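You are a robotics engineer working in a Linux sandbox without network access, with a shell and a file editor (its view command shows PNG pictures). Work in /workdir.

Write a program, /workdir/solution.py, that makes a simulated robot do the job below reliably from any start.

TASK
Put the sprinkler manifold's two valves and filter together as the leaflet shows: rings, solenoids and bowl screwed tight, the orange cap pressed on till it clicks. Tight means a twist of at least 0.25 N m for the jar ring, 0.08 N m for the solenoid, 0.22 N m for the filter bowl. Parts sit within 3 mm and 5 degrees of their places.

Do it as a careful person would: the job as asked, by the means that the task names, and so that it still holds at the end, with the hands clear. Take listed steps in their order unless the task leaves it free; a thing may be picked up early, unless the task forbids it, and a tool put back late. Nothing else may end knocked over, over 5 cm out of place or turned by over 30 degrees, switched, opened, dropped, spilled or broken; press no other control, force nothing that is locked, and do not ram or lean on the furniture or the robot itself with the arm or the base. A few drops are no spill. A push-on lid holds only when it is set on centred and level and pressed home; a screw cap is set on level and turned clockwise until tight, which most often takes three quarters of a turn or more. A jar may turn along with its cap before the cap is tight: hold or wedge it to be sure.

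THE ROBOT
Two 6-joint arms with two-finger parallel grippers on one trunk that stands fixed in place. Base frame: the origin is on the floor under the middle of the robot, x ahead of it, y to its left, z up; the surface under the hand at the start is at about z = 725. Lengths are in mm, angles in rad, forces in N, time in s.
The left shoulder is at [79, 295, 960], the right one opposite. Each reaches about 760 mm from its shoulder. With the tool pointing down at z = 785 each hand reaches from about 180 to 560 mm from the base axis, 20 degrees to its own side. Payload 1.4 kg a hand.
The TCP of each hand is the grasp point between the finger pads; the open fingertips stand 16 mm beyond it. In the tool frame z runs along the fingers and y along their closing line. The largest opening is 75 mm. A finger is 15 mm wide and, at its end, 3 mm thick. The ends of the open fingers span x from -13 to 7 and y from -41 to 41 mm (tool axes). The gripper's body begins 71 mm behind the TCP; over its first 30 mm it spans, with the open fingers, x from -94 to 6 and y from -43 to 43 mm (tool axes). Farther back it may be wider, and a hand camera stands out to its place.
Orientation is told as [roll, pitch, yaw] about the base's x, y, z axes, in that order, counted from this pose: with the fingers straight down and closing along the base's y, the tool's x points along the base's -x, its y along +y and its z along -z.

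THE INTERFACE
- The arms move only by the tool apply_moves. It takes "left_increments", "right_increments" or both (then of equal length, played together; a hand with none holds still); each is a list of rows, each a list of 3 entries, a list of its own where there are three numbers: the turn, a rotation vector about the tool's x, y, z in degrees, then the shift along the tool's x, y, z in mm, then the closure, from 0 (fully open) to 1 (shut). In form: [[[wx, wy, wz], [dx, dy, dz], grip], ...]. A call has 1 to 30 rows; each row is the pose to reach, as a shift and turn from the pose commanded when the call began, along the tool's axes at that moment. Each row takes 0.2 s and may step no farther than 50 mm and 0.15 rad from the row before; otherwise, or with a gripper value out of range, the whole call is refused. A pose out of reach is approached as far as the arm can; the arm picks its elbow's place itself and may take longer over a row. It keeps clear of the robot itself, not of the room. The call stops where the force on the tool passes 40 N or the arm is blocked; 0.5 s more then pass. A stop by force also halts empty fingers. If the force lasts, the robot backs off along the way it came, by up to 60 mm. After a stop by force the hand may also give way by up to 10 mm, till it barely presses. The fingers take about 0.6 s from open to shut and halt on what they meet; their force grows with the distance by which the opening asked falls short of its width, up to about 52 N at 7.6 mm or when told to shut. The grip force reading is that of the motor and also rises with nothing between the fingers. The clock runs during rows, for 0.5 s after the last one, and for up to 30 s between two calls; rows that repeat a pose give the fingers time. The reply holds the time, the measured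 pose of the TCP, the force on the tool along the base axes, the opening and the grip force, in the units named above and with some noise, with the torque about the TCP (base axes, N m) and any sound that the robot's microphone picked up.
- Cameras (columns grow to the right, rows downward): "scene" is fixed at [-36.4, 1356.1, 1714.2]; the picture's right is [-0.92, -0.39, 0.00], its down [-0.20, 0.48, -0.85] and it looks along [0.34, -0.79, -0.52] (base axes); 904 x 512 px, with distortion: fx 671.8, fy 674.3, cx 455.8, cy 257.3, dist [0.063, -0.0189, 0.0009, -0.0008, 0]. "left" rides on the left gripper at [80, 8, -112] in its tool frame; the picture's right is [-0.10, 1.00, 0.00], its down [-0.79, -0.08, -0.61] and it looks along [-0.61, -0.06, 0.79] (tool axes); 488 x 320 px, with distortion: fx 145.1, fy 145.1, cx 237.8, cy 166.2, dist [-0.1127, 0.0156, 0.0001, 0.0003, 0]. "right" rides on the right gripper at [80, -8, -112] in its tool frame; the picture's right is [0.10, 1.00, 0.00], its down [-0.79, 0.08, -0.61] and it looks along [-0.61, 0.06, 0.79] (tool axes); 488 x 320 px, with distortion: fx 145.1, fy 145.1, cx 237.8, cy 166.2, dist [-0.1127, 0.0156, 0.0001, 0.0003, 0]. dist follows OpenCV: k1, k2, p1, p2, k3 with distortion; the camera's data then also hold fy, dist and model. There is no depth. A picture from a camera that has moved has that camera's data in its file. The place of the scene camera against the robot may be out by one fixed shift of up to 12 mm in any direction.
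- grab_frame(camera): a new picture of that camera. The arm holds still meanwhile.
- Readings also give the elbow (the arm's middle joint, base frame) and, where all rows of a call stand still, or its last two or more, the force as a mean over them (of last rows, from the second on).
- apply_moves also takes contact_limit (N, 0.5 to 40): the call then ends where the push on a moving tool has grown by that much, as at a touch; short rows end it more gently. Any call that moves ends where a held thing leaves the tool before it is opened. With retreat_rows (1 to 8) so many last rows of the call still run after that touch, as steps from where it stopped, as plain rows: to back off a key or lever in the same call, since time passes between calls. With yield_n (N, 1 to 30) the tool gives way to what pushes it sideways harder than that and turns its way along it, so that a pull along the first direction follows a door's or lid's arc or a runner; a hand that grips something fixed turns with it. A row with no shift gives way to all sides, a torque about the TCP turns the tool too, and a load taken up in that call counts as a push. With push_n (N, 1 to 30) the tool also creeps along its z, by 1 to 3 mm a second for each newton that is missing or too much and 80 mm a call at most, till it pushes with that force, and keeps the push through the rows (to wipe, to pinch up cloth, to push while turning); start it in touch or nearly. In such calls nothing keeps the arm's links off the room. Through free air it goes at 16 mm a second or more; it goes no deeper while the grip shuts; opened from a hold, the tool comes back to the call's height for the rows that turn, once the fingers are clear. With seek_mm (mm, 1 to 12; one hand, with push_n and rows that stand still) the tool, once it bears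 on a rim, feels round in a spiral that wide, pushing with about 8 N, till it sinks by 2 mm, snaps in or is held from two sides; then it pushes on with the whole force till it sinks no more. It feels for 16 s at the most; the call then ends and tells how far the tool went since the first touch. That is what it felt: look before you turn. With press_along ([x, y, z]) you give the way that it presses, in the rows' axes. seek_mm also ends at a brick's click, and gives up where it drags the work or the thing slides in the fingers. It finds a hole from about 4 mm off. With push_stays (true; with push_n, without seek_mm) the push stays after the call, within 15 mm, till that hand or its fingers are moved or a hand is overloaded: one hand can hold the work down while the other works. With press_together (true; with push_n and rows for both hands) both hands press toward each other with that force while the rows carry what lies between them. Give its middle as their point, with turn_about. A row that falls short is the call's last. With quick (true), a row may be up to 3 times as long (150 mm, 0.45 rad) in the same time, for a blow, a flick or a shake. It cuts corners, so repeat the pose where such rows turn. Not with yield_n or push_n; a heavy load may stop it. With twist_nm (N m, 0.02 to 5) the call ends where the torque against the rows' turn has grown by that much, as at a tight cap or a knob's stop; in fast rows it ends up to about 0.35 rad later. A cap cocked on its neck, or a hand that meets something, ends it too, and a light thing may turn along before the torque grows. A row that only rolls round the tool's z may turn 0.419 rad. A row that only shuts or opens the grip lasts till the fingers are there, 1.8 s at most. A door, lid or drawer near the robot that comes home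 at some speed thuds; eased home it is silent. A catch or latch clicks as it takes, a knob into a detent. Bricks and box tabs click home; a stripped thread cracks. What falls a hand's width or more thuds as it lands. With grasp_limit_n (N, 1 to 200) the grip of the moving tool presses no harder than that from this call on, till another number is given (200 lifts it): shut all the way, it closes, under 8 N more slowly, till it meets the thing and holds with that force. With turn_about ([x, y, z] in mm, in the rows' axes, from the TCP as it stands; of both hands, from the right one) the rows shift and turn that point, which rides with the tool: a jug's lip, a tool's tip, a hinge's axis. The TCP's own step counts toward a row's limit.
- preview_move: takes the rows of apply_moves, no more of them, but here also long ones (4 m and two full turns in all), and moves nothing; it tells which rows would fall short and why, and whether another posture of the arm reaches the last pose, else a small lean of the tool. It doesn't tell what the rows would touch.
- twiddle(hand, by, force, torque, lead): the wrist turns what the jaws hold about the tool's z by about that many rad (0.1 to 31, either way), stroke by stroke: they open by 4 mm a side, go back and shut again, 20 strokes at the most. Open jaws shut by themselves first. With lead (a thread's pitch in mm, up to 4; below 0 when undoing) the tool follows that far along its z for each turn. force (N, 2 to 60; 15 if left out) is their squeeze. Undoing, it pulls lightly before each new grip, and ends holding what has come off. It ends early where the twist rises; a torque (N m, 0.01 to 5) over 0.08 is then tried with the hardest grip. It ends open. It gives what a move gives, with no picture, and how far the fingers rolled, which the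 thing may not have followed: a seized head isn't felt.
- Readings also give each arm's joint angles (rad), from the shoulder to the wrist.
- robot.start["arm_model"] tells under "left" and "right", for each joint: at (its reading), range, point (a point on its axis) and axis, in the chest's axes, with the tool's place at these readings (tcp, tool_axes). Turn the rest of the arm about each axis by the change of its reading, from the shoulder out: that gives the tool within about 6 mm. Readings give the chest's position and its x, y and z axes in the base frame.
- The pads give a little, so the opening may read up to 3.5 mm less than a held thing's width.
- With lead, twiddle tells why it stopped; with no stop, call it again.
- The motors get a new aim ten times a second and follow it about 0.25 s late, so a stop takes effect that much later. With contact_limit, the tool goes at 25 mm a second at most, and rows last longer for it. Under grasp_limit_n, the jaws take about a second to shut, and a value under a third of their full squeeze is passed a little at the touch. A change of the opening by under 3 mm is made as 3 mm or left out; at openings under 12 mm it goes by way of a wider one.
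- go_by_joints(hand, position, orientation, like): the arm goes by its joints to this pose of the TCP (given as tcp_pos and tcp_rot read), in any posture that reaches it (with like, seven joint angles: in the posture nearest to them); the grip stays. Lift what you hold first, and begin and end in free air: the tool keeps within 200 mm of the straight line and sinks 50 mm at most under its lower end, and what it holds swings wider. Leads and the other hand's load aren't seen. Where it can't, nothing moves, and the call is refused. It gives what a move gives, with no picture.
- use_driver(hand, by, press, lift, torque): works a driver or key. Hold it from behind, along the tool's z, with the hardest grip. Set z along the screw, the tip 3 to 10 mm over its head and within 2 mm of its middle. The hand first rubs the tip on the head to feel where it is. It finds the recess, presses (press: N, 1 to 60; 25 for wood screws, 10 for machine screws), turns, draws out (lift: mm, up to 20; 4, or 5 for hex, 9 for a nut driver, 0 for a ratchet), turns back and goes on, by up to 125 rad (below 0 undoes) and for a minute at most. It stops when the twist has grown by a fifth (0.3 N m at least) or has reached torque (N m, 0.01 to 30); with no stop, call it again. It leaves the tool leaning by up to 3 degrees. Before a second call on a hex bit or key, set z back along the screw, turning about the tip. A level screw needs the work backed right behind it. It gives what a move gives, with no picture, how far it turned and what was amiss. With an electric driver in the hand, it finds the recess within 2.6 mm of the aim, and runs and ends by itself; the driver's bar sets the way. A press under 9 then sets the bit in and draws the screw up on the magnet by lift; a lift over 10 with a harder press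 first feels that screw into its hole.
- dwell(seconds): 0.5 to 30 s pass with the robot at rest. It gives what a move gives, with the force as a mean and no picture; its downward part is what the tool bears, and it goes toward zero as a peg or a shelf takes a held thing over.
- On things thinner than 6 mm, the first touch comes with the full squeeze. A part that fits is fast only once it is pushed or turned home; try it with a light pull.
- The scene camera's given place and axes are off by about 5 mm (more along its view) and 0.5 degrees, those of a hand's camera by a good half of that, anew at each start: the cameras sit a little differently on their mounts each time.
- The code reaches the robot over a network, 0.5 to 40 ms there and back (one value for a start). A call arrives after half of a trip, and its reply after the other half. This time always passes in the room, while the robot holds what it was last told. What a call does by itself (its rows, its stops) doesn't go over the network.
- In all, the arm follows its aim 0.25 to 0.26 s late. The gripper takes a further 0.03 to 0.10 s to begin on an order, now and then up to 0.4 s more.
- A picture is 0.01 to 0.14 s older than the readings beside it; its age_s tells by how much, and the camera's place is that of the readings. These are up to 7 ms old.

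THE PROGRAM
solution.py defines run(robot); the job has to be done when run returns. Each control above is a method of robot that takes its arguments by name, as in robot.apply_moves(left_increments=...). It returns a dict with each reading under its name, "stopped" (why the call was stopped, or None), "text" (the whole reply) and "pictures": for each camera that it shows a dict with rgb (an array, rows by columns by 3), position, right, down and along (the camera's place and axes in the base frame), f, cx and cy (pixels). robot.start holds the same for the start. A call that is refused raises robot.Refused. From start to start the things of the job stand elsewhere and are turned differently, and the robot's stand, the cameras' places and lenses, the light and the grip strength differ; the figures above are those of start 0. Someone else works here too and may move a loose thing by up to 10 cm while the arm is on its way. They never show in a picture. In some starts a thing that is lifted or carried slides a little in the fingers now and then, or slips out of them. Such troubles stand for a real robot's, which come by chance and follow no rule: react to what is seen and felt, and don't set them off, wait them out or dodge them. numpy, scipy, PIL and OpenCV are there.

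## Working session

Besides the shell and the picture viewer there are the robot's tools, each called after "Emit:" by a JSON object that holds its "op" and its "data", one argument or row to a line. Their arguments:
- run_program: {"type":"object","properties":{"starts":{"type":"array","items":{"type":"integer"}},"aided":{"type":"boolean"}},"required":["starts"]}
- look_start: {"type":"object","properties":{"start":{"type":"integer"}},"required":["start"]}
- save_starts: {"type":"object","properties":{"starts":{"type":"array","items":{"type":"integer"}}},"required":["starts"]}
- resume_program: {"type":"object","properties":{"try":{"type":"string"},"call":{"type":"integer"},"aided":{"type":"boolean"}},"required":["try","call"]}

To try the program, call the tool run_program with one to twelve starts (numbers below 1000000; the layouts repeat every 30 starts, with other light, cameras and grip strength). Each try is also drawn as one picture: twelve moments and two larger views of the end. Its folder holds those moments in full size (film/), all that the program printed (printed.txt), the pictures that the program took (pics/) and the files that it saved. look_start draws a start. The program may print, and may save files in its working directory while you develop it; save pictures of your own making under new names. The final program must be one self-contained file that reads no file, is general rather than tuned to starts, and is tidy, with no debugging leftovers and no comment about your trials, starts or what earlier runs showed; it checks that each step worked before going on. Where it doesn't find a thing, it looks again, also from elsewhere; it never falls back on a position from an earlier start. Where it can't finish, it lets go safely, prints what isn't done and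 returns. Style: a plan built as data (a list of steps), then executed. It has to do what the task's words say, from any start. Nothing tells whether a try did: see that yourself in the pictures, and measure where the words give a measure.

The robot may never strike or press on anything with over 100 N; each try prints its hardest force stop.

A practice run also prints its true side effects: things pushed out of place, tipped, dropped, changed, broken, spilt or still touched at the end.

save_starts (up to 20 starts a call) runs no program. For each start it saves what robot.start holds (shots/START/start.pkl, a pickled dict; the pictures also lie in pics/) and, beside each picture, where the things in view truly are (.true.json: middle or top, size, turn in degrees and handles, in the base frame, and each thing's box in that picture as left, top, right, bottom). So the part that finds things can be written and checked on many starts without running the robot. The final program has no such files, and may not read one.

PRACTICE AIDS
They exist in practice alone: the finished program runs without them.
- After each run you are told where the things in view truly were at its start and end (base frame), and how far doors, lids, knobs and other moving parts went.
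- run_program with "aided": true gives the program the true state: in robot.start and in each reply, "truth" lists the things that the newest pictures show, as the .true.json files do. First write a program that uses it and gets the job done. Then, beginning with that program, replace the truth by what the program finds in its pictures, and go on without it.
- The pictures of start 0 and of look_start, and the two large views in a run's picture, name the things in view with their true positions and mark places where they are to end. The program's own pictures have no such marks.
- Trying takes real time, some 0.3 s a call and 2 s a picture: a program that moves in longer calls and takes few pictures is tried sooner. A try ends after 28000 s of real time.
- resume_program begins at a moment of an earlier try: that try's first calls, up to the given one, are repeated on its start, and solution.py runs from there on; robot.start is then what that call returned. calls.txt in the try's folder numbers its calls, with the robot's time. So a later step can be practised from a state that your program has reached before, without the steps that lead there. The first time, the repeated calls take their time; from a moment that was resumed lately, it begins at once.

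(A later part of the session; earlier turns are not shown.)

```bash
cd /workdir; cat src/a_geometry.py src/b_shapes.py src/c_model.py
```

```text
"""Put the sprinkler manifold together: two valves and a filter, in the order of the leaflet.

The board and the manifold are the landmarks: every hand picture is fitted to their model, which
calibrates the soft arms as they work. All parts are bodies of revolution. Each is found in the
pictures, stood up or passed to the other hand by way of the bench where need be, set in its
place, screwed or pressed home, and looked at again.

Lengths are in mm and angles in rad; poses are 4 x 4 matrices in the frame of the bench.
"""
from dataclasses import dataclass, field
from itertools import islice, product

import cv2
import numpy as np
from scipy.ndimage import minimum_filter1d
from scipy.spatial.transform import Rotation


class Trouble(Exception):
    """A step has gone wrong; it may be tried again."""


# ---------------------------------------------------------------- geometry

X, Y, Z = EYE = np.eye(3)
DEG = np.pi / 180


def norm(v):
    return np.linalg.norm(v, axis=-1)


def unit(v):
    return v / (norm(v)[..., None] + 1e-12)


def grid(*axes):
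    """All combinations of the values, one array for each axis."""
    return [a.ravel() for a in np.meshgrid(*axes, indexing="ij")]


def turn(axis, angle):
    """Rotation matrices about one unit axis."""
    k, angle = np.cross(EYE, axis), np.asarray(angle)[..., None, None]
    return EYE + np.sin(angle) * k + (1 - np.cos(angle)) * (k @ k)


def rotvec(rotation):
    return Rotation.from_matrix(rotation).as_rotvec()


def frame(rotation=EYE, place=(0, 0, 0)):
    pose = np.zeros(np.broadcast_shapes(np.shape(rotation)[:-2], np.shape(place)[:-1]) + (4, 4))
    pose[..., :3, :3], pose[..., :3, 3], pose[..., 3, 3] = rotation, place, 1
    return pose


def shift(x=0, y=0, z=0):
    return frame(EYE, np.stack(np.broadcast_arrays(x, y, z), -1))


def moved(pose, offset):
    return frame(pose[..., :3, :3], pose[..., :3, 3] + offset)


def inverse(pose):
    back = np.swapaxes(pose[..., :3, :3], -1, -2)
    return frame(back, -(back @ pose[..., :3, 3:])[..., 0])


def carry(pose, points):
    """Points given in a frame, in the frame's parent; many poses take a list of points each."""
    place = pose[:3, 3] if pose.ndim == 2 else pose[..., None, :3, 3]
    return np.asarray(points, float) @ np.swapaxes(pose[..., :3, :3], -1, -2) + place


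def twist(x, centre=np.zeros(3)):
    """The motion that turns by x[:3] about the centre and shifts by x[3:]."""
    rotation = Rotation.from_rotvec(x[..., :3]).as_matrix()
    return frame(rotation, centre - rotation @ centre + x[..., 3:])


def untwist(motion, centre):
    return np.r_[rotvec(motion[:3, :3]), carry(motion, centre) - centre]


def along(axis, place=(0, 0, 0)):
    """Frames whose z is the axis."""
    heading = np.arctan2(axis[..., 1], axis[..., 0])
    return frame(turn(Z, heading) @ turn(Y, np.arccos(np.clip(axis[..., 2], -1, 1))), place)


def angle_between(a, b):
    return np.arccos(np.clip((a * b).sum(-1), -1, 1))


def spread(turns, shifts, axes=EYE):
    """The covariance of a twist, from its deviations about and along some axes."""
    sigma = np.r_[np.broadcast_to(turns, 3), np.broadcast_to(shifts, 3)]
    root = np.kron(np.eye(2), axes) * sigma
    return root @ root.T


def between(a, b, count):
    """Evenly spaced poses after a, up to b."""
    share = np.arange(1, count + 1)[:, None] / count
    return twist(share * untwist(b @ inverse(a), a[:3, 3]), a[:3, 3]) @ a
# ---------------------------------------------------------------- shapes

class Lathe:
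    """A body of revolution about z. Its profile runs anticlockwise through (r, z) or
    (r, z, colour); a colour holds from that corner on."""

    def __init__(self, profile, around=40, lengthwise=5):
        self.corners = np.array([p[:2] for p in profile], float)
        colours = []
        for corner in profile[:-1]:
            colours.append(corner[2] if len(corner) > 2 else colours[-1])
        self.colours = np.array(colours, float)
        self.around, self.lengthwise = around, lengthwise
        self.sides = np.diff(self.corners, axis=0)
        self.normals = unit(self.sides[:, ::-1] * [1, -1])
        r, z = self.corners.T
        self.middle = Z * (z.min() + z.max()) / 2
        self.radius = np.hypot(r, z - self.middle[2]).max()
        self.drums, levels = [], np.unique(z)
        walls = np.maximum(r[:-1], r[1:])
        for low, high in zip(levels, levels[1:]):
            rising, falling = (z[:-1] <= low) & (z[1:] >= high), (z[:-1] >= high) & (z[1:] <= low)
            drum = [walls[rising].max(), walls[falling].max(initial=-99), low, high]
            if self.drums and self.drums[-1][:2] == drum[:2]:
                drum[2] = self.drums.pop()[2]
            self.drums.append(drum)

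    def distance(self, points, wider_than=0):
        """How far points are from the body, taken as a stack of drums; negative inside."""
        r, z = np.hypot(points[..., 0], points[..., 1]), points[..., 2]
        least = np.full(r.shape, np.inf)
        for outer, inner, low, high in self.drums:
            if outer > wider_than:
                a, b = np.maximum(r - outer, inner - r), np.maximum(low - z, z - high)
                outside = np.hypot(np.maximum(a, 0), np.maximum(b, 0))
                least = np.minimum(least, outside + np.minimum(np.maximum(a, b), 0))
        return least

    def cast(self, eye, rays):
        """Distance, colour and normal where rays meet the surface."""
        nr, nz = self.normals.T
        r0, z0 = self.corners[:-1].T
        k = nr * r0 + nz * (z0 - eye[2])
        a = np.outer(rays[:, 0] ** 2 + rays[:, 1] ** 2, nr ** 2) - np.outer(rays[:, 2] ** 2, nz ** 2)
        b = np.outer(rays[:, :2] @ eye[:2], nr ** 2) + np.outer(rays[:, 2], nz * k)
        root = np.sqrt(np.maximum(b * b - a * (nr ** 2 * (eye[:2] @ eye[:2]) - k * k), 0))
        t = np.stack([-b - root, -b + root], 1) / np.where(abs(a) < 1e-12, 1e-12, a)[:, None]
        x, y, z = (eye[i] + t * rays[:, i, None, None] for i in range(3))
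        dr, dz = np.sqrt(x * x + y * y) - r0, z - z0
        share = (dr * self.sides[:, 0] + dz * self.sides[:, 1]) / norm(self.sides) ** 2
        on_side = (t > 0) & (share >= 0) & (share <= 1) & (abs(dr * nr + dz * nz) < .01)
        t = np.where(on_side, t, np.inf).reshape(len(rays), -1)
        side, t = t.argmin(1) % len(nr), t.min(1)
        outward = unit(eye[:2] + rays[:, :2] * np.minimum(t, 1e4)[:, None])
        return t, self.colours[side], np.c_[outward * nr[side, None], nz[side]]

    def outline(self, eye):
        """Points, directions and lengths of the rims and of the flanks as seen from the eye."""
        rims = self.corners[self.corners[:, 0] > 0]
        r, z = np.repeat(rims, self.around, 0).T
        a = np.tile(np.arange(self.around) * 2 * np.pi / self.around, len(rims))
        pieces = [(np.c_[r * np.cos(a), r * np.sin(a), z], np.c_[-np.sin(a), np.cos(a), 0 * a],
                   r * 2 * np.pi / self.around)]
        n = self.lengthwise
        for corner, side, normal in zip(self.corners, self.sides, self.normals):
            if normal[0] > .05:
                reach = corner[0] + normal[1] / normal[0] * (corner[1] - eye[2])
                half = np.arccos(np.clip(reach / (norm(eye[:2]) + 1e-9), -1, 1))
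                for a in np.arctan2(eye[1], eye[0]) + np.array([half, -half]):
                    plane = np.array([[np.cos(a), np.sin(a), 0], Z])
                    pieces.append(((corner + (np.arange(n)[:, None] + .5) / n * side) @ plane,
                                   np.tile(unit(side) @ plane, (n, 1)), np.full(n, norm(side) / n)))
        return [np.concatenate(p) for p in zip(*pieces)]


class Oval:
    """A soft ring that is squeezed along y to a share of its width."""

    def __init__(self, lathe, share):
        self.lathe, self.scale = lathe, np.array([1.92 - .92 * share, share, 1])
        self.middle, self.radius, self.distance = lathe.middle, lathe.radius * self.scale[0], lathe.distance

    def cast(self, eye, rays):
        t, colour, normal = self.lathe.cast(eye / self.scale, unit(rays / self.scale))
        return t / norm(rays / self.scale), colour, normal

    def outline(self, eye):
        points, directions, lengths = self.lathe.outline(eye / self.scale)
        return points * self.scale, unit(directions * self.scale), lengths


class Box:
    """A block between two values of x, y and z; a slope (normal, offset) may cut a piece off."""

    def __init__(self, x, y, z, colour=(np.nan,) * 3, counts=(8, 8, 1), slopes=()):
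        low, high = np.sort([x, y, z]).T.astype(float)
        self.middle, self.half, self.radius = (low + high) / 2, (high - low) / 2, norm(high - low) / 2
        self.colour, self.counts = np.array(colour, float), counts
        self.normals = np.vstack([EYE, -EYE] + [s[0] for s in slopes])
        self.offsets = np.r_[high, -low, [s[1] for s in slopes]]

    def distance(self, points):
        beyond = abs(points - self.middle) - self.half
        return norm(np.maximum(beyond, 0)) + np.minimum(beyond.max(-1), 0)

    def cast(self, eye, rays):
        rate = rays @ self.normals.T
        t = (self.offsets - self.normals @ eye) / np.where(abs(rate) < 1e-12, 1e-12, rate)
        entries = np.where(rate < 0, t, -np.inf)
        enter, leave = entries.max(1), np.where(rate >= 0, t, np.inf).min(1)
        return (np.where((enter < leave) & (enter > 0), enter, np.inf),
                np.broadcast_to(self.colour, rays.shape), self.normals[entries.argmax(1)])

    def outline(self, eye):
        pieces = []
        for i, n in enumerate(self.counts):
            spans = [(-1, 1)] * 3
            spans[i] = (2 * np.arange(n) + 1) / n - 1
            pieces.append((self.middle + np.stack(grid(*spans), 1) * self.half,
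                           np.tile(EYE[i], (4 * n, 1)), np.full(4 * n, 2 * self.half[i] / n)))
        return [np.concatenate(p) for p in zip(*pieces)]


def placed(pose, bodies):
    """A body is a pair of shape and pose."""
    return [(shape, pose @ own) for shape, own in bodies]


def cast(bodies, eye, rays):
    """Distance, shaded colour and number of the first body that each ray meets."""
    depth, colour = np.full(len(rays), np.inf), np.full(rays.shape, np.nan)
    owner = np.full(len(rays), -1)
    for i, (shape, pose) in enumerate(bodies):
        middle = carry(pose, shape.middle) - eye
        ahead = rays @ middle
        near = np.flatnonzero((middle @ middle - ahead ** 2 < shape.radius ** 2)
                              & (ahead - shape.radius < depth) & (ahead + shape.radius > 0))
        if len(near):
            t, paint, normal = shape.cast((eye - pose[:3, 3]) @ pose[:3, :3], rays[near] @ pose[:3, :3])
            hit = t < depth[near]
            near = near[hit]
            depth[near], owner[near] = t[hit], i
            colour[near] = paint[hit] * (.78 + .22 * normal[hit] @ pose[2, :3])[:, None]
    return depth, colour, owner


def gaps(bodies, points, radii, far=30):
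    """The room between each ball and the bodies, told up to far."""
    flat = points.reshape(-1, 3)
    radii = np.broadcast_to(radii, points.shape[:-1]).ravel()
    room = np.full(len(flat), float(far))
    low, high = flat.min(0) - radii.max() - far, flat.max(0) + radii.max() + far
    squares = (flat * flat).sum(1)
    for shape, pose in bodies:
        middle = carry(pose, shape.middle)
        if norm(middle - np.clip(middle, low, high)) < shape.radius:
            near = np.flatnonzero(squares - 2 * flat @ middle + middle @ middle
                                  < (shape.radius + radii + far) ** 2)
            local = (flat[near] - pose[:3, 3]) @ pose[:3, :3]
            room[near] = np.minimum(room[near], shape.distance(local) - radii[near])
    return room.reshape(points.shape[:-1])
# ---------------------------------------------------------------- the bench and the parts

WOOD, CLOTH, PLATE, CLEAT = (185, 150, 100), (105, 125, 102), (62, 66, 76), (160, 112, 68)
HOUSING, PIPE, LABEL, PEG = (42, 46, 42), (205, 203, 198), (175, 170, 160), (150, 112, 70)
RED, WHITE, GREY, GREEN = (165, 52, 42), (200, 200, 195), (105, 108, 112), (42, 100, 55)
BLACK, YELLOW, MESH, ORANGE = (36, 36, 36), (200, 165, 25), (128, 122, 104), (205, 95, 25)
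BLUE, STEEL, HOLE, RUST = (40, 75, 145), (165, 165, 162), (14, 14, 14), (110, 45, 5)
SHADE, MIRROR = (50, 52, 55), (np.nan,) * 3

# The board's frame has its origin in the middle of its top; the manifold's frame is the same
# when it stands midway between its cleats.
BOARD_TOP, BOARD_HALF, BOARD_THICK = 737, (140, 325), 12
PORTS = {"middle valve": (40, 0), "right valve": (40, -86), "filter": (40, 86)}
PEGS = [(-92, 128, 4.7, 6.2), (-92, 80, 4.7, 6.2), (-92, -87.8, 4.1, 13.5),
        (-92, -149.8, 4.1, 13.5), (-8, -286.2, 9.1, 9)]
GASKET_STAND = (-8, -212, 8)


def board_bodies():
    (x, y), here = BOARD_HALF, frame()
    bodies = [(Box((-x, x), (-y, y), (-BOARD_THICK, 0), WOOD, (40, 90, 1)), here),
              (Box((-23.8, -13), (-30, 30), (0, 5.8), CLEAT, (4, 14, 2)), here)]
    bodies += [(Box((15.3, 75.3), (123 * s, 133.8 * s), (0, 5.8), CLEAT, (14, 4, 2)), here)
               for s in (1, -1)]
    bodies += [(Lathe([(r, 0, PEG), (r, h), (0, h)], 12, 2), shift(x, y)) for x, y, r, h in PEGS]
    socket = Lathe([(8.3, 0, PEG), (8.3, 8.3), (4.1, 8.3, (50, 35, 20)), (4.1, 0), (0, 0)], 16, 2)
    stand = Lathe([(22.5, 0, PEG), (22.5, 8), (19.8, 8), (19.8, 12, CLEAT), (0, 12)], 24, 1)
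    return bodies + [(socket, shift(-92, 22)), (socket, shift(-92, -26)),
                     (stand, shift(*GASKET_STAND[:2]))]


VALVE = Lathe([(24.8, 5, HOUSING), (24.8, 50), (21.4, 50), (21.4, 43), (15.4, 43, HOLE), (15.4, 30),
               (8.8, 30), (8.8, 34.8, (130, 130, 128)), (4.6, 34.8, HOLE), (0, 34.8)])
FILTER_HEAD = Lathe([(20.1, 5, HOUSING), (20.1, 33), (24.4, 33), (24.4, 37), (20.1, 37), (20.1, 50),
                     (13.1, 50, HOLE), (13.1, 20), (0, 20)])
MOUTHS = {name: (FILTER_HEAD if name == "filter" else VALVE, shift(*place)) for name, place in PORTS.items()}


def manifold_bodies():
    outlet = Lathe([(0, 0, HOUSING), (14, 0), (14, 11), (12.5, 11), (12.5, 75)], 24)
    pipe = [(0, -109, PIPE), (16, -109)]
    for start in (-64.4, 21.6):
        pipe += [(16, start), (12.6, start), (12.6, start + 42.8), (16, start + 42.8)]
    pipe = Lathe(pipe + [(16, 107.7), (0, 107.7)], 20, 8)
    bodies = [(Box((-12, 102), (-122, 122), (0, 5), PLATE, (25, 50, 1)), frame()),
              (pipe, frame(turn(X, -90 * DEG), (86.3, 0, 21)))]
    for name, (x, y) in PORTS.items():
        bodies += [MOUTHS[name],
                   (outlet, frame(turn(Y, 90 * DEG), (-9.7, y, 21))),
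                   (Box((-6.6, 2.2), (y - 35.2, y - 16.6), (5, 5.2), LABEL, (4, 6, 1)), frame())]
    return bodies


BOARD, MANIFOLD = board_bodies(), manifold_bodies()
TABLE = [(Box((-330, 330), (-600, 600), (-60, -BOARD_THICK), CLOTH), frame())]
# Room that is left to the leaflet behind the board and to the tray and the cloths beside it.
SURROUNDINGS = [(Box((0, 30), (-185, 260), (0, 320)), frame(turn(Y, 15 * DEG), (148, 0, -12))),
                (Box((-200, 200), (345, 650), (-12, 35)), frame()),
                (Box((-200, 300), (-650, -385), (-12, 20)), frame()),
                (Box((-136, 108), (-590, -372), (-12, 50)), frame())]


@dataclass(eq=False)
class Kind:
    """A kind of part. Its frame has the origin at its foot and z along its axis."""
    name: str
    count: int
    shape: Lathe
    bands: tuple                # where it may be held: (radius, from z, to z)
    squeeze: float              # N
    reversible: bool = False    # both ends are alike
    squash: float = 0           # how far a soft part is squeezed together

    @property
    def length(self):
        return 2 * self.shape.middle[2]

    @property
    def radius(self):
        return self.shape.corners[:, 0].max()


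DIAPHRAGM = Kind("diaphragm", 2, Lathe([
    (0, 0, WHITE), (9, 0), (9, 8, RED), (20.9, 8), (20.9, 11), (9.6, 11, WHITE), (9.6, 19.3),
    (4.55, 19.3), (4.55, 26), (0, 26)]), ((9.6, 11, 19.3),), 15)
SPRING = Kind("spring", 2, Lathe([
    (5.3, 0, STEEL), (6.8, 0), (6.8, 18), (5.3, 18), (5.3, 0)], 24), ((6.8, 0, 18),), 12, True)
BONNET = Kind("bonnet", 2, Lathe([
    (0, 20, SHADE), (13, 20), (13, 0, GREY), (20.9, 0), (20.9, 6), (16.3, 6), (16.3, 28.3),
    (12.4, 28.3), (12.4, 46), (8.2, 46, SHADE), (8.2, 37, HOLE), (0, 37)]),
    ((16.3, 6, 28.3), (12.4, 28.3, 46)), 30)
RING = Kind("jar ring", 2, Lathe([
    (25.3, 0, GREEN), (29.4, 0), (29.4, 17.5), (16.9, 17.5), (16.9, 15, (20, 45, 25)), (25.3, 15),
    (25.3, 0)]), ((29.4, 0, 17.5),), 28)
PLUNGER = Kind("plunger", 2, Lathe([
    (0, 0, STEEL), (3, 0), (4, 1, MIRROR), (4, 29, STEEL), (3, 30), (0, 30)], 16),
    ((4, 1, 29),), 45, True)
SOLENOID = Kind("solenoid", 2, Lathe([
    (0, 6, HOLE), (4.4, 6), (4.4, 0, BLACK), (7.4, 0), (7.4, 8.5), (12.55, 8.5),
    (12.55, 20.4, YELLOW), (12.55, 37, BLACK), (12.55, 46), (0, 46)], 32), ((12.55, 8.5, 46),), 25)
GASKET = Kind("gasket", 1, Lathe([
    (20.5, 0, BLUE), (25.1, 0), (25.1, 3.8), (20.5, 3.8), (20.5, 0)]), ((25.1, 0, 3.8),), 25, True, 4)
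SCREEN = Kind("filter screen", 1, Lathe([
    (9.9, 0, YELLOW), (12.65, 0), (12.65, 7), (12.3, 7, MESH), (12.3, 63, YELLOW), (12.65, 63),
    (12.65, 70), (9.9, 70, SHADE), (9.9, 0)], 32, 8), ((12.65, 0, 70),), 30, True)
BOWL = Kind("filter bowl", 1, Lathe([
    (0, 70, HOLE), (16, 70), (16, 15), (21, 15), (21, 0, BLACK), (24.1, 0), (24.1, 17.8), (18.9, 17.8),
    (18.9, 78), (15, 80), (7.5, 80), (7.5, 91), (0, 91)], 40, 8), ((18.9, 17.8, 78),), 40)
CAP = Kind("orange cap", 1, Lathe([
    (0, 12, RUST), (7.8, 12), (7.8, 0, ORANGE), (11.8, 0), (11.8, 15), (0, 15)], 32),
    ((11.8, 0, 15),), 35)
KINDS = [DIAPHRAGM, SPRING, BONNET, RING, PLUNGER, SOLENOID, GASKET, SCREEN, BOWL, CAP]


@dataclass(eq=False)
class Part:
    kind: Kind
    pose: np.ndarray
    port: str = None            # where it is fitted
    views: list = field(default_factory=list)   # pictures of it where it lies now
    squeezed: Oval = None       # its shape in the grip, if that is another

    @property
    def body(self):
        return self.squeezed or self.kind.shape, self.pose

    @property
    def middle(self):
        return carry(self.pose, self.kind.shape.middle)

    @property
    def axis(self):
        return self.pose[:3, 2]
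```

```bash
cd /workdir; cat src/d_vision.py src/e_arm.py
```

```text
# ---------------------------------------------------------------- pictures and edges

class View:
    """A picture with its lens and the pose of its camera."""

    def __init__(self, picture):
        self.image = picture["rgb"].astype(np.float32)
        self.size = np.array(self.image.shape[1::-1])
        self.focal = np.array([picture["f"], picture.get("fy", picture["f"])])
        self.centre = np.array([picture["cx"], picture["cy"]])
        self.distortion = np.array(picture.get("dist", np.zeros(5)), float)
        u, _, v = np.linalg.svd(np.array([picture[k] for k in ("right", "down", "along")]).T)
        self.pose = frame(u @ v, picture["position"])
        self.hands = []         # the bodies of the robot that may be in the way
        self.colours = None     # see colour_evidence

    @property
    def eye(self):
        return self.pose[:3, 3]

    def project(self, points):
        local = (points - self.eye) @ self.pose[:3, :3]
        x = local[..., :2] / np.maximum(local[..., 2:], 1e-3)
        in_range = (abs(x) < .75 * self.size / self.focal).all(-1, keepdims=True)
        k1, k2, p1, p2, k3 = self.distortion
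        rr = (x * x).sum(-1, keepdims=True)
        x = x * (1 + rr * (k1 + rr * (k2 + rr * k3)) + 2 * (x @ [[p2], [p1]])) + rr * [p2, p1]
        return np.where(in_range, x * self.focal + self.centre, -999.)

    def rays(self, pixels):
        x = ((pixels - self.centre) / self.focal).reshape(-1, 1, 2)
        x = cv2.undistortPointsIter(x, EYE, self.distortion, None, None, (1, 20, 0))[:, 0]
        return unit(np.c_[x, np.ones(len(x))]) @ self.pose[:3, :3].T

    def shows(self, pixels, border=2):
        return ((pixels > border) & (pixels < self.size - 1 - border)).all(-1)

    def sample(self, pixels, image=None):
        image = self.image if image is None else image
        count = pixels.size // 2
        rows = np.resize(pixels.astype(np.float32), (-(-count // 1024), 1024, 2))
        values = cv2.remap(image, rows, None, cv2.INTER_LINEAR, borderMode=cv2.BORDER_REPLICATE)
        return values.reshape((-1,) + image.shape[2:])[:count].reshape(pixels.shape[:-1] + image.shape[2:])

    def pixels(self, step):
        return np.stack(grid(*(np.arange(step // 2, n, step, dtype=float) for n in self.size)), 1)

    def balance(self, bodies):
        """Take out the colour cast: the board, the first of the bodies, is to look like wood."""
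        pixels = self.pixels(8)
        colours = self.sample(pixels)[cast(bodies + self.hands, self.eye, self.rays(pixels))[2] == 0]
        colours = colours[colours[:, 0] > 1.2 * colours[:, 2]]
        if len(colours) > 20:
            self.image = self.image * (WOOD / np.median(colours, 0)).astype(np.float32)


class Edges:
    """Points of a model's outline, each with the places across it where the picture has an edge."""
    STEP = .5

    def __init__(self, view, points, directions, lengths, reach, colours):
        """colours are those expected on the two sides, NaN where they aren't known."""
        self.view, self.points = view, points
        self.pixels, tangents, scale = self.project(view, points, directions)
        self.normals = tangents[:, ::-1] * [1, -1]
        self.weights = np.minimum(lengths * scale, 6) / 3
        half = int(reach / self.STEP)
        steps = np.arange(-half - 4, half + 5)[:, None] * self.STEP
        line = self.pixels[:, None] + steps * self.normals[:, None]
        aside = (np.clip(self.weights, .3, 1.5)[:, None] * tangents)[:, None]
        seen = (view.sample(line) + view.sample(line + aside) + view.sample(line - aside)) / 3
        change, expected = seen[:, 6:-2] - seen[:, 2:-6], colours[1] - colours[0]
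        known = ~np.isnan(expected[:, :1])
        size = norm(change)
        agreeing = np.where(known, (change * unit(np.nan_to_num(expected))[:, None]).sum(2), size)
        strength = np.maximum(agreeing, 0) ** 2 / (size + 1e-6)
        ratio = np.log((np.stack([seen[:, :-8], seen[:, 8:]]) + 12) / (colours[:, :, None] + 12))
        light = ratio.mean(-1, keepdims=True)
        unlike = np.nan_to_num((light[..., 0] / .55) ** 2 + (norm(ratio - light) / .25) ** 2).sum(0)
        a, b, c = strength[:, :-2], strength[:, 1:-1], strength[:, 2:]
        faint = 6 + .15 * np.where(known, norm(expected)[:, None], 40)
        quality = np.where((b >= a) & (b > c), b * b / (b * b + faint ** 2) / (1 + unlike[:, 1:-1] / 2), 0)
        best = np.argsort(-quality, axis=1)[:, :4]
        fine = np.clip((a - c) / 2 / np.minimum(a - 2 * b + c, -1e-6), -.5, .5)
        self.offsets = (best + 1 - half + np.take_along_axis(fine, best, 1)) * self.STEP
        self.quality = np.take_along_axis(quality, best, 1)

    @staticmethod
    def project(view, points, directions):
        pixels = view.project(points)
        step = (view.project(points + .1 * directions) - pixels) * 10
        return pixels, unit(step), norm(step)

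    def slopes(self, centre):
        """How far each point moves across its edge as the model twists about the centre."""
        push = np.stack([((self.view.project(self.points + .1 * axis) - self.pixels) * self.normals).sum(1)
                         for axis in EYE], 1) * 10
        return np.c_[np.cross(self.points - centre, push), push]


def find_edges(view, bodies, others, reach, above=-np.inf):
    """Look for the visible outline of the bodies, up to reach pixels from where it should be."""
    pieces = []
    for i, (shape, pose) in enumerate(bodies):
        points, directions, lengths = shape.outline(carry(inverse(pose), view.eye))
        pieces.append((carry(pose, points), directions @ pose[:3, :3].T, lengths, np.full(len(points), i)))
    points, directions, lengths, owners = (np.concatenate(p) for p in zip(*pieces))
    pixels, tangents, scale = Edges.project(view, points, directions)
    everything, distance = bodies + others + view.hands, norm(points - view.eye)
    keep = np.flatnonzero(view.shows(pixels, 4) & (lengths * scale > .25) & (points[:, 2] > above))
    keep = keep[cast(everything, view.eye, unit(points[keep] - view.eye))[0] > distance[keep] - 1.5]
    if len(keep) < 3:
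        return None
    across = .8 * tangents[keep, ::-1] * [1, -1]
    depth, colours, seen = cast(everything, view.eye, view.rays(np.r_[pixels[keep] - across, pixels[keep] + across]))
    depth, colours, seen = depth.reshape(2, -1), colours.reshape(2, -1, 3), seen.reshape(2, -1)
    hidden = ((seen >= len(bodies)) & (depth < distance[keep] - 3)).any(0)
    useful = (seen == owners[keep]).any(0) & ~hidden & ~(norm(colours[1] - colours[0]) < 12)
    if useful.sum() < 3:
        return None
    keep = keep[useful]
    edges = Edges(view, points[keep], directions[keep], lengths[keep], reach, colours[:, useful])
    edges.owners = owners[keep]
    return edges


def fit_edges(edge_sets, slopes, prior, covariance, reach):
    """The motion that best lays the outlines on their edges, the pictures' information about it
    and the share of the outline that found an edge."""
    offsets, quality, weights = (np.concatenate([getattr(e, name) for e in edge_sets])
                                 for name in ("offsets", "quality", "weights"))
    stiffness, x = np.linalg.inv(covariance), np.zeros(len(prior))
    for width in np.repeat(np.geomspace(reach / 2, .7, 5), 3):
        miss = offsets - (slopes @ x)[:, None]
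        belief = quality * np.exp(-.5 * (miss / width) ** 2)
        belief *= weights[:, None] * np.sqrt(quality) / (belief.sum(1, keepdims=True) + .08)
        information = slopes.T @ (slopes * belief.sum(1)[:, None]) / width ** 2
        pull = slopes.T @ (belief * miss).sum(1) / width ** 2 + stiffness @ (prior - x)
        x = x + np.linalg.solve(information + stiffness, pull)
    return x, information, belief.sum() / weights.sum()


def fit_bodies(views, bodies, others, centre, covariance, reaches=(5, 3), **options):
    """The motion about the centre that lays the bodies on their edges in the views."""
    motion, information, share = frame(), np.zeros((6, 6)), 0.
    for reach in reaches:
        found = [find_edges(view, placed(motion, bodies), others, reach, **options) for view in views]
        found = [edges for edges in found if edges]
        if not found:
            break
        middle = carry(motion, centre)
        x, information, share = fit_edges(found, np.vstack([e.slopes(middle) for e in found]),
                                          untwist(inverse(motion), middle), covariance, reach)
        motion = twist(x, middle) @ motion
    return motion, information, share
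# ---------------------------------------------------------------- the arms

SIDES = {"left": 1, "right": -1}
FINGERS_DOWN = np.diag([-1., 1, -1])
# Each joint: where it sits on the link before, its axis and its angle at a reading of zero.
LINKS = [((0, 0, 0), Z, 0), ((20, 0, 0), Y, 0), ((0, 0, 264), Y, -np.pi / 2),
         ((245, 0, 60), Y, -np.pi / 2), ((0, 0, -74), X, 0), ((0, 0, 0), Z, 0)]
FLANGE = frame(FINGERS_DOWN, (-44, 0, -166.3))
MASSES = [(1, (0, 0, 132), 1.4), (2, (120, 0, 50), 1.), (3, (20, 0, -50), .45),
          (4, (0, 0, -30), .4), (5, (-5, 0, -80), .7)]
LOWEST = np.array([-2.5, -1.535, .55, -1.535, -1.535, -2.059])
HIGHEST = np.array([2.5, 2.059, 3.054, 1.535, 1.535, 2.059])
STIFFNESS = np.array([500, 350, 500, 25, 12, 30])      # N m/rad
FULL_OPENING = 75
# A finger along the tool's z: (z, its edge toward -x, its thickness). Its other edge is at x = 6.5.
FINGER = np.array([(-58, -75, 22.6), (-48, -65, 22.6), (-32, -48.5, 15.1), (-12, -30, 6.5),
                   (2, -16.5, 3.9), (16, -6, 2)])
# The fingers' and the motor's outline as the hand's camera sees it: (x, y from the pad, z).
FINGER_OUTLINE = [[(-52.7, 2.5, -36.2), (-34.1, 1.2, -16.2), (-17.8, -.1, .8), (-5.3, -.4, 12.8)],
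                  [(7, 1.8, 13.3), (6.9, 3.9, 1.8), (6.7, 6.5, -12.2), (6.5, 15.1, -32.2),
                   (6.5, 22.6, -50.2), (7.9, 22.6, -62.2)]]
MOTOR_OUTLINE = [(-43.4, 28.9, -97.2), (-39.9, 27.9, -132.2)]
FINGER_SHAPES = [Box((-75, 7), (0, 24 * s), (-60, 15), BLACK, slopes=[((-.72, 0, .69), 15.5), ((0, .95 * s, .3), 7)])
                 for s in (1, -1)]
PALM = [(Box((-94, 8), (-48, 48), (-90, -58), BLACK), frame()),
        (Lathe([(0, -270, BLACK), (31, -270), (31, -84), (0, -84)]), shift(-44)),
        (Box((0, 106), (-24, 24), (-160, -118), BLACK), frame())]


def link_frames(angles, shoulder):
    """The frames of the six links and of the tool."""
    frames = [shoulder]
    for i, (place, axis, zero) in enumerate(LINKS):
        frames.append(frames[-1] @ frame(turn(axis, angles[..., i] + zero), place))
    return frames[1:] + [frames[-1] @ FLANGE]


def joint_angles(tool, shoulder):
    """The angles that put the tool at a pose; NaN out of reach."""
    wrist = inverse(shoulder) @ tool @ inverse(FLANGE)
    x, y, z = np.moveaxis(wrist[..., :3, 3], -1, 0)
    swing = np.arctan2(y, x)
    rest = turn(Z, -swing) @ wrist[..., :3, :3]
    pitch = np.arctan2(rest[..., 0, 2], rest[..., 2, 2])
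    out, up = np.hypot(x, y) - 20 + 74 * np.sin(pitch), z + 74 * np.cos(pitch)
    upper, lower = 264, np.hypot(245, 60)
    cosine = (out ** 2 + up ** 2 - upper ** 2 - lower ** 2) / (2 * upper * lower)
    bend = np.where(abs(cosine) < 1, np.arccos(np.clip(cosine, -1, 1)), np.nan)
    lift = np.arctan2(out, up) - np.arctan2(lower * np.sin(bend), upper + lower * cosine)
    elbow = bend + np.arctan2(60, 245)
    return np.stack([swing, lift, elbow, (pitch - lift - elbow + 2 * np.pi) % (2 * np.pi) - np.pi,
                     np.arcsin(np.clip(-rest[..., 1, 2], -1, 1)),
                     np.arctan2(rest[..., 1, 0], rest[..., 1, 1])], -1)


def gravity_torques(angles):
    frames = link_frames(np.nan_to_num(angles), frame())
    torques = np.zeros(np.shape(angles))
    for link, place, mass in MASSES:
        centre = (frames[link] @ np.r_[place, 1])[..., :3]
        for j in range(1, link + 1):
            lever, axis = centre - frames[j][..., :3, 3], frames[j][..., :3, :3] @ LINKS[j][1]
            torques[..., j] += 9.81e-3 * mass * (lever[..., 0] * axis[..., 1] - lever[..., 1] * axis[..., 0])
    return torques


def slack(angles):
    """The least distance of the joints from their limits; -1 out of reach."""
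    return np.nan_to_num(np.minimum(angles - LOWEST, HIGHEST - angles).min(-1), nan=-1)


def tool_pose(place, heading=0., tilt=0.):
    """The fingers point down, then are tilted up toward the heading."""
    return frame(turn(Z, heading) @ turn(Y, -np.asarray(tilt)) @ FINGERS_DOWN, place)


def finger_balls(opening):
    """Balls (x, y, z, radius) that stand for the two fingers."""
    balls = []
    for z in (14.8, 10, 4, -3, -11, -20, -30, -41, -52):
        edge, thick = (np.interp(z, FINGER[:, 0], FINGER[:, i]) for i in (1, 2))
        radius = min(thick / 2, 4)
        count = int((6.5 - edge) / (radius + 5)) + 2
        for x, y in product(np.linspace(edge + radius, 6.5 - radius, count), {radius, thick - radius}):
            balls += [(x, s * (opening / 2 + y), z, radius) for s in (1, -1)]
    return np.array(balls)


def hand_balls(opening):
    """Balls for the fingers, the palm, the motor, the camera and its bracket."""
    palm = np.stack(grid(np.linspace(-86, -2, 7), np.linspace(-40, 40, 6), (-76, -95), [9]), 1)
    motor = np.stack(grid([-44], [0], (-115, -140, -166), [36]), 1)
    camera = np.stack(grid((76, 88, 100), (-18, -6, 6, 18), (-110, -122, -134), [6]), 1)
    bracket = np.stack(grid((0, 20, 40, 60), [0], [-135], [17]), 1)
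    return np.vstack([finger_balls(opening), palm, motor, camera, bracket])


class Calibration:
    """Where a hand's camera truly is, given the joints' readings: a Kalman filter over the errors
    of the shoulder's place, of the joints' zeros, their sag and their play, and of the camera's seat."""
    BASE, ZERO, SAG, PLAY, SEAT = (slice(i, i + 6) for i in range(0, 30, 6))

    def __init__(self, shoulder, mount):
        self.shoulder, self.mount = shoulder, mount
        self.sigma = np.r_[[.8 * DEG] * 3, 18, 18, 5, [1.7 * DEG] * 6, np.array([.01, .3, .3, .6, .6, .6]) * DEG,
                           np.array([.07, .08, .1, .2, .2, .15]) * DEG, [.4 * DEG] * 3, 2, 2, 3.5]
        self.state, self.covariance = np.zeros(30), np.diag(self.sigma ** 2)

    def ends(self, state):
        return self.shoulder @ twist(state[..., self.BASE]), twist(state[..., self.SEAT]) @ self.mount

    def bent(self, angles, state):
        angles = angles + state[..., self.ZERO] + state[..., self.PLAY]
        return angles + state[..., self.SAG] * gravity_torques(angles)

    def camera(self, angles, state=None):
        state = self.state if state is None else state
        shoulder, seat = self.ends(state)
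        return link_frames(self.bent(angles, state), shoulder)[-1] @ seat

    def angles(self, camera):
        """The readings at which the camera is at a pose."""
        shoulder, seat = self.ends(self.state)
        true = joint_angles(camera @ inverse(seat), shoulder)
        return true - self.state[self.ZERO] - self.state[self.PLAY] - self.state[self.SAG] * gravity_torques(true)

    def travel(self, change):
        """What was known of the joints' play fades as they move."""
        kept = np.ones(30)
        kept[self.PLAY] = np.exp(-abs(change) / .05 - norm(change) / .5)
        self.state *= kept
        self.covariance = self.covariance * np.outer(kept, kept) + np.diag((1 - kept ** 2) * self.sigma ** 2)

    def loosen(self, play):
        """The board may have slid on the table."""
        self.covariance[self.BASE, self.BASE] += spread((0, 0, play / 600), (play, play, 0))

    def slopes(self, angles):
        """How the camera twists about its own place with each error."""
        here, steps = self.camera(angles), self.sigma * 1e-3
        there = self.camera(angles, self.state + np.diag(steps))
        return np.c_[rotvec(there[:, :3, :3] @ here[:3, :3].T), there[:, :3, 3] - here[:3, 3]].T / steps

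    def doubt(self, angles):
        slopes = self.slopes(angles)
        return slopes @ self.covariance @ slopes.T

    def learn(self, angles, camera, noise):
        before = self.state
        for _ in range(3):
            here, slopes = self.camera(angles), self.slopes(angles)
            gain = self.covariance @ slopes.T @ np.linalg.inv(slopes @ self.covariance @ slopes.T + noise)
            miss = untwist(camera @ inverse(here), here[:3, 3]) + slopes @ (self.state - before)
            self.state = before + gain @ miss
        covariance = self.covariance - gain @ slopes @ self.covariance
        self.covariance = (covariance + covariance.T) / 2


class Arm:
    """One arm, moved in true poses of its tool."""

    def __init__(self, robot, hand):
        self.robot, self.hand, self.side = robot, hand, SIDES[hand]
        self.shoulder = shift(*np.add(robot.start["chest position"], (60, 300 * self.side, 0)))
        self.reply = robot.start
        self.command = self.reading
        self.readings = joint_angles(self.reading, self.shoulder)
        self.mount = inverse(self.reading) @ View(robot.start["pictures"][hand]).pose
        self.calibration = Calibration(self.shoulder, self.mount)
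        self.closure, self.adrift = 0., True
        self.part = None
        self.hold = self.taken = None   # the held part's pose in the tool's frame, as seen and as gripped

    def __getitem__(self, name):
        return self.reply[f"{self.hand}_{name}"]

    @property
    def reading(self):
        return frame(Rotation.from_euler("xyz", self["tcp_rot"]).as_matrix() @ FINGERS_DOWN, self["tcp_pos"])

    @property
    def pose(self):
        return self.tool_at(self.readings)

    @property
    def aim(self):
        return self.tool_at(joint_angles(self.command, self.shoulder))

    def tool_at(self, angles):
        return self.calibration.camera(angles) @ inverse(self.mount)

    def angles_for(self, tool):
        return self.calibration.angles(tool @ self.mount)

    def bodies(self, tool):
        half = self["opening"] / 2
        return placed(tool, PALM + [(shape, shift(y=s * half)) for shape, s in zip(FINGER_SHAPES, (1, -1))])

    def link_balls(self, angles):
        """Centres of balls of about 40 mm radius along the arm, from the elbow to the wrist."""
        frames = link_frames(angles, self.shoulder)
        return np.concatenate([carry(frames[2], [(x, 0, 55) for x in range(0, 250, 49)]),
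                               carry(frames[3], [(20, 0, -40), (40, 0, -74)])], -2)

    def take_in(self, reply):
        self.reply = reply
        angles = joint_angles(self.reading, self.shoulder)
        self.calibration.travel(angles - self.readings)
        self.readings = angles

    def go_by_joints(self, command):
        """The only move that sets the commanded pose outright."""
        orientation = Rotation.from_matrix(command[:3, :3] @ FINGERS_DOWN).as_euler("xyz")
        self.take_in(self.robot.go_by_joints(hand=self.hand, position=command[:3, 3].tolist(),
                                             orientation=orientation.tolist()))
        self.command, self.adrift = command, False

    def play(self, commands, **options):
        """Run through poses as the robot reads them; tell whether the arm got to the end."""
        for first in range(0, len(commands), 30):
            steps = inverse(self.command) @ commands[first:first + 30]
            rows = [[(rotvec(s[:3, :3]) / DEG).tolist(), s[:3, 3].tolist(), self.closure] for s in steps]
            self.take_in(self.robot.apply_moves(**{self.hand + "_increments": rows}, **options))
            self.command = commands[first + len(steps) - 1]
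            if self.reply["stopped"]:
                note("stopped", self.hand, self.reply["stopped"])  #dbg
                self.command = self.reading
                return False
        return True

    def follow(self, path, pace=30, **options):
        """Run along a list of joint readings, at most pace mm a row, starting and ending gently."""
        pace = np.repeat(np.broadcast_to(pace, len(path)), 12)
        path = np.vstack([joint_angles(self.command, self.shoulder), path])
        if slack(path[1:]).min() < -.03 or np.isnan(path).any():
            raise Trouble("a move is out of reach")
        share = np.linspace(0, len(path) - 1, len(pace) + 1)
        path = np.stack([np.interp(share, np.arange(len(path)), a) for a in path.T], 1)
        poses = link_frames(path, self.shoulder)[-1]
        turns = norm(rotvec(poses[1:, :3, :3] @ np.swapaxes(poses[:-1, :3, :3], 1, 2)))
        rows = np.r_[0, np.cumsum(np.maximum(norm(np.diff(poses[:, :3, 3], axis=0)) / pace, turns / .11) + 1e-6)]
        speeds = np.ones(int(rows[-1]) + 2)
        speeds[[0, -1]] = .5
        marks = np.cumsum(speeds) / speeds.sum() * rows[-1]
        angles = np.stack([np.interp(marks, rows, a) for a in path.T], 1)
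        return self.play(link_frames(angles, self.shoulder)[-1], **options)

    def through(self, tools, **options):
        """Run through true poses, one a row unless they are far apart."""
        angles = self.angles_for(np.asarray(tools))
        if slack(angles).min() < -.03:
            raise Trouble("a move is out of reach")
        commands = [self.command]
        for command in link_frames(angles, self.shoulder)[-1]:
            step = untwist(command @ inverse(commands[-1]), commands[-1][:3, 3])
            commands.extend(between(commands[-1], command, int(max(norm(step[:3]) / .145, norm(step[3:]) / 40)) + 1))
        return self.play(np.array(commands[1:]), **options)

    def straight(self, tool, pace=10, **options):
        start = self.aim
        count = int(norm(tool[:3, 3] - start[:3, 3]) / 10) + 2
        return self.follow(self.angles_for(between(start, tool, count)), pace, **options)

    def give(self, angles, point, force):
        """How far the soft joints give when the hand pushes on a point with a force."""
        frames = link_frames(angles, self.shoulder)
        torques = [f[:3, :3] @ link[1] @ np.cross(point - f[:3, 3], force) for f, link in zip(frames, LINKS)]
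        return np.array(torques) / 1000 / STIFFNESS

    def set_opening(self, opening):
        self.closure = float(np.clip(1 - opening / FULL_OPENING, 0, 1))
        self.play(np.array([self.command]))

    def squeeze(self, force, down_to=0):
        self.closure = 1 - down_to / FULL_OPENING
        self.play(np.array([self.command] * 2), grasp_limit_n=force)

    def find_fingers(self, views):
        """Measure the camera's place on the hand by the outline of the open fingers."""
        lines = [np.add(line, (0, FULL_OPENING / 2, 0)) for line in FINGER_OUTLINE] + [np.array(MOTOR_OUTLINE)]
        share = np.linspace(.12, .88, 7)[:, None]
        sides = [(a * [1, s, 1], b * [1, s, 1])[::s] for line in lines for a, b in zip(line, line[1:]) for s in (1, -1)]
        points = np.vstack([a + share * (b - a) for a, b in sides])
        directions = np.repeat([unit(b - a) for a, b in sides], len(share), 0)
        colours = np.repeat([[(28, 28, 28)], [(110, 110, 100)]], len(points), 1).astype(float)
        motion = frame()
        for reach in (8, 5, 3):
            found = [Edges(v, carry(v.pose @ inverse(self.mount) @ motion, points),
                           directions @ (v.pose @ inverse(self.mount))[:3, :3].T,
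                           np.full(len(points), 3.), reach, colours) for v in views]
            slopes = np.vstack([e.slopes(e.view.eye) @ np.kron(np.eye(2), e.view.pose[:3, :3]) for e in found])
            in_camera = inverse(self.mount) @ motion @ self.mount
            x, _, share_found = fit_edges(found, slopes, untwist(inverse(in_camera), np.zeros(3)),
                                          spread(.3 * DEG, 2.5) * len(views) ** -1, reach)
            motion = self.mount @ twist(x) @ in_camera @ inverse(self.mount)
        note("fingers", self.hand, untwist(motion, np.zeros(3)) * ([57] * 3 + [1] * 3), share_found)  #dbg
        self.mount = inverse(motion) @ self.mount
```

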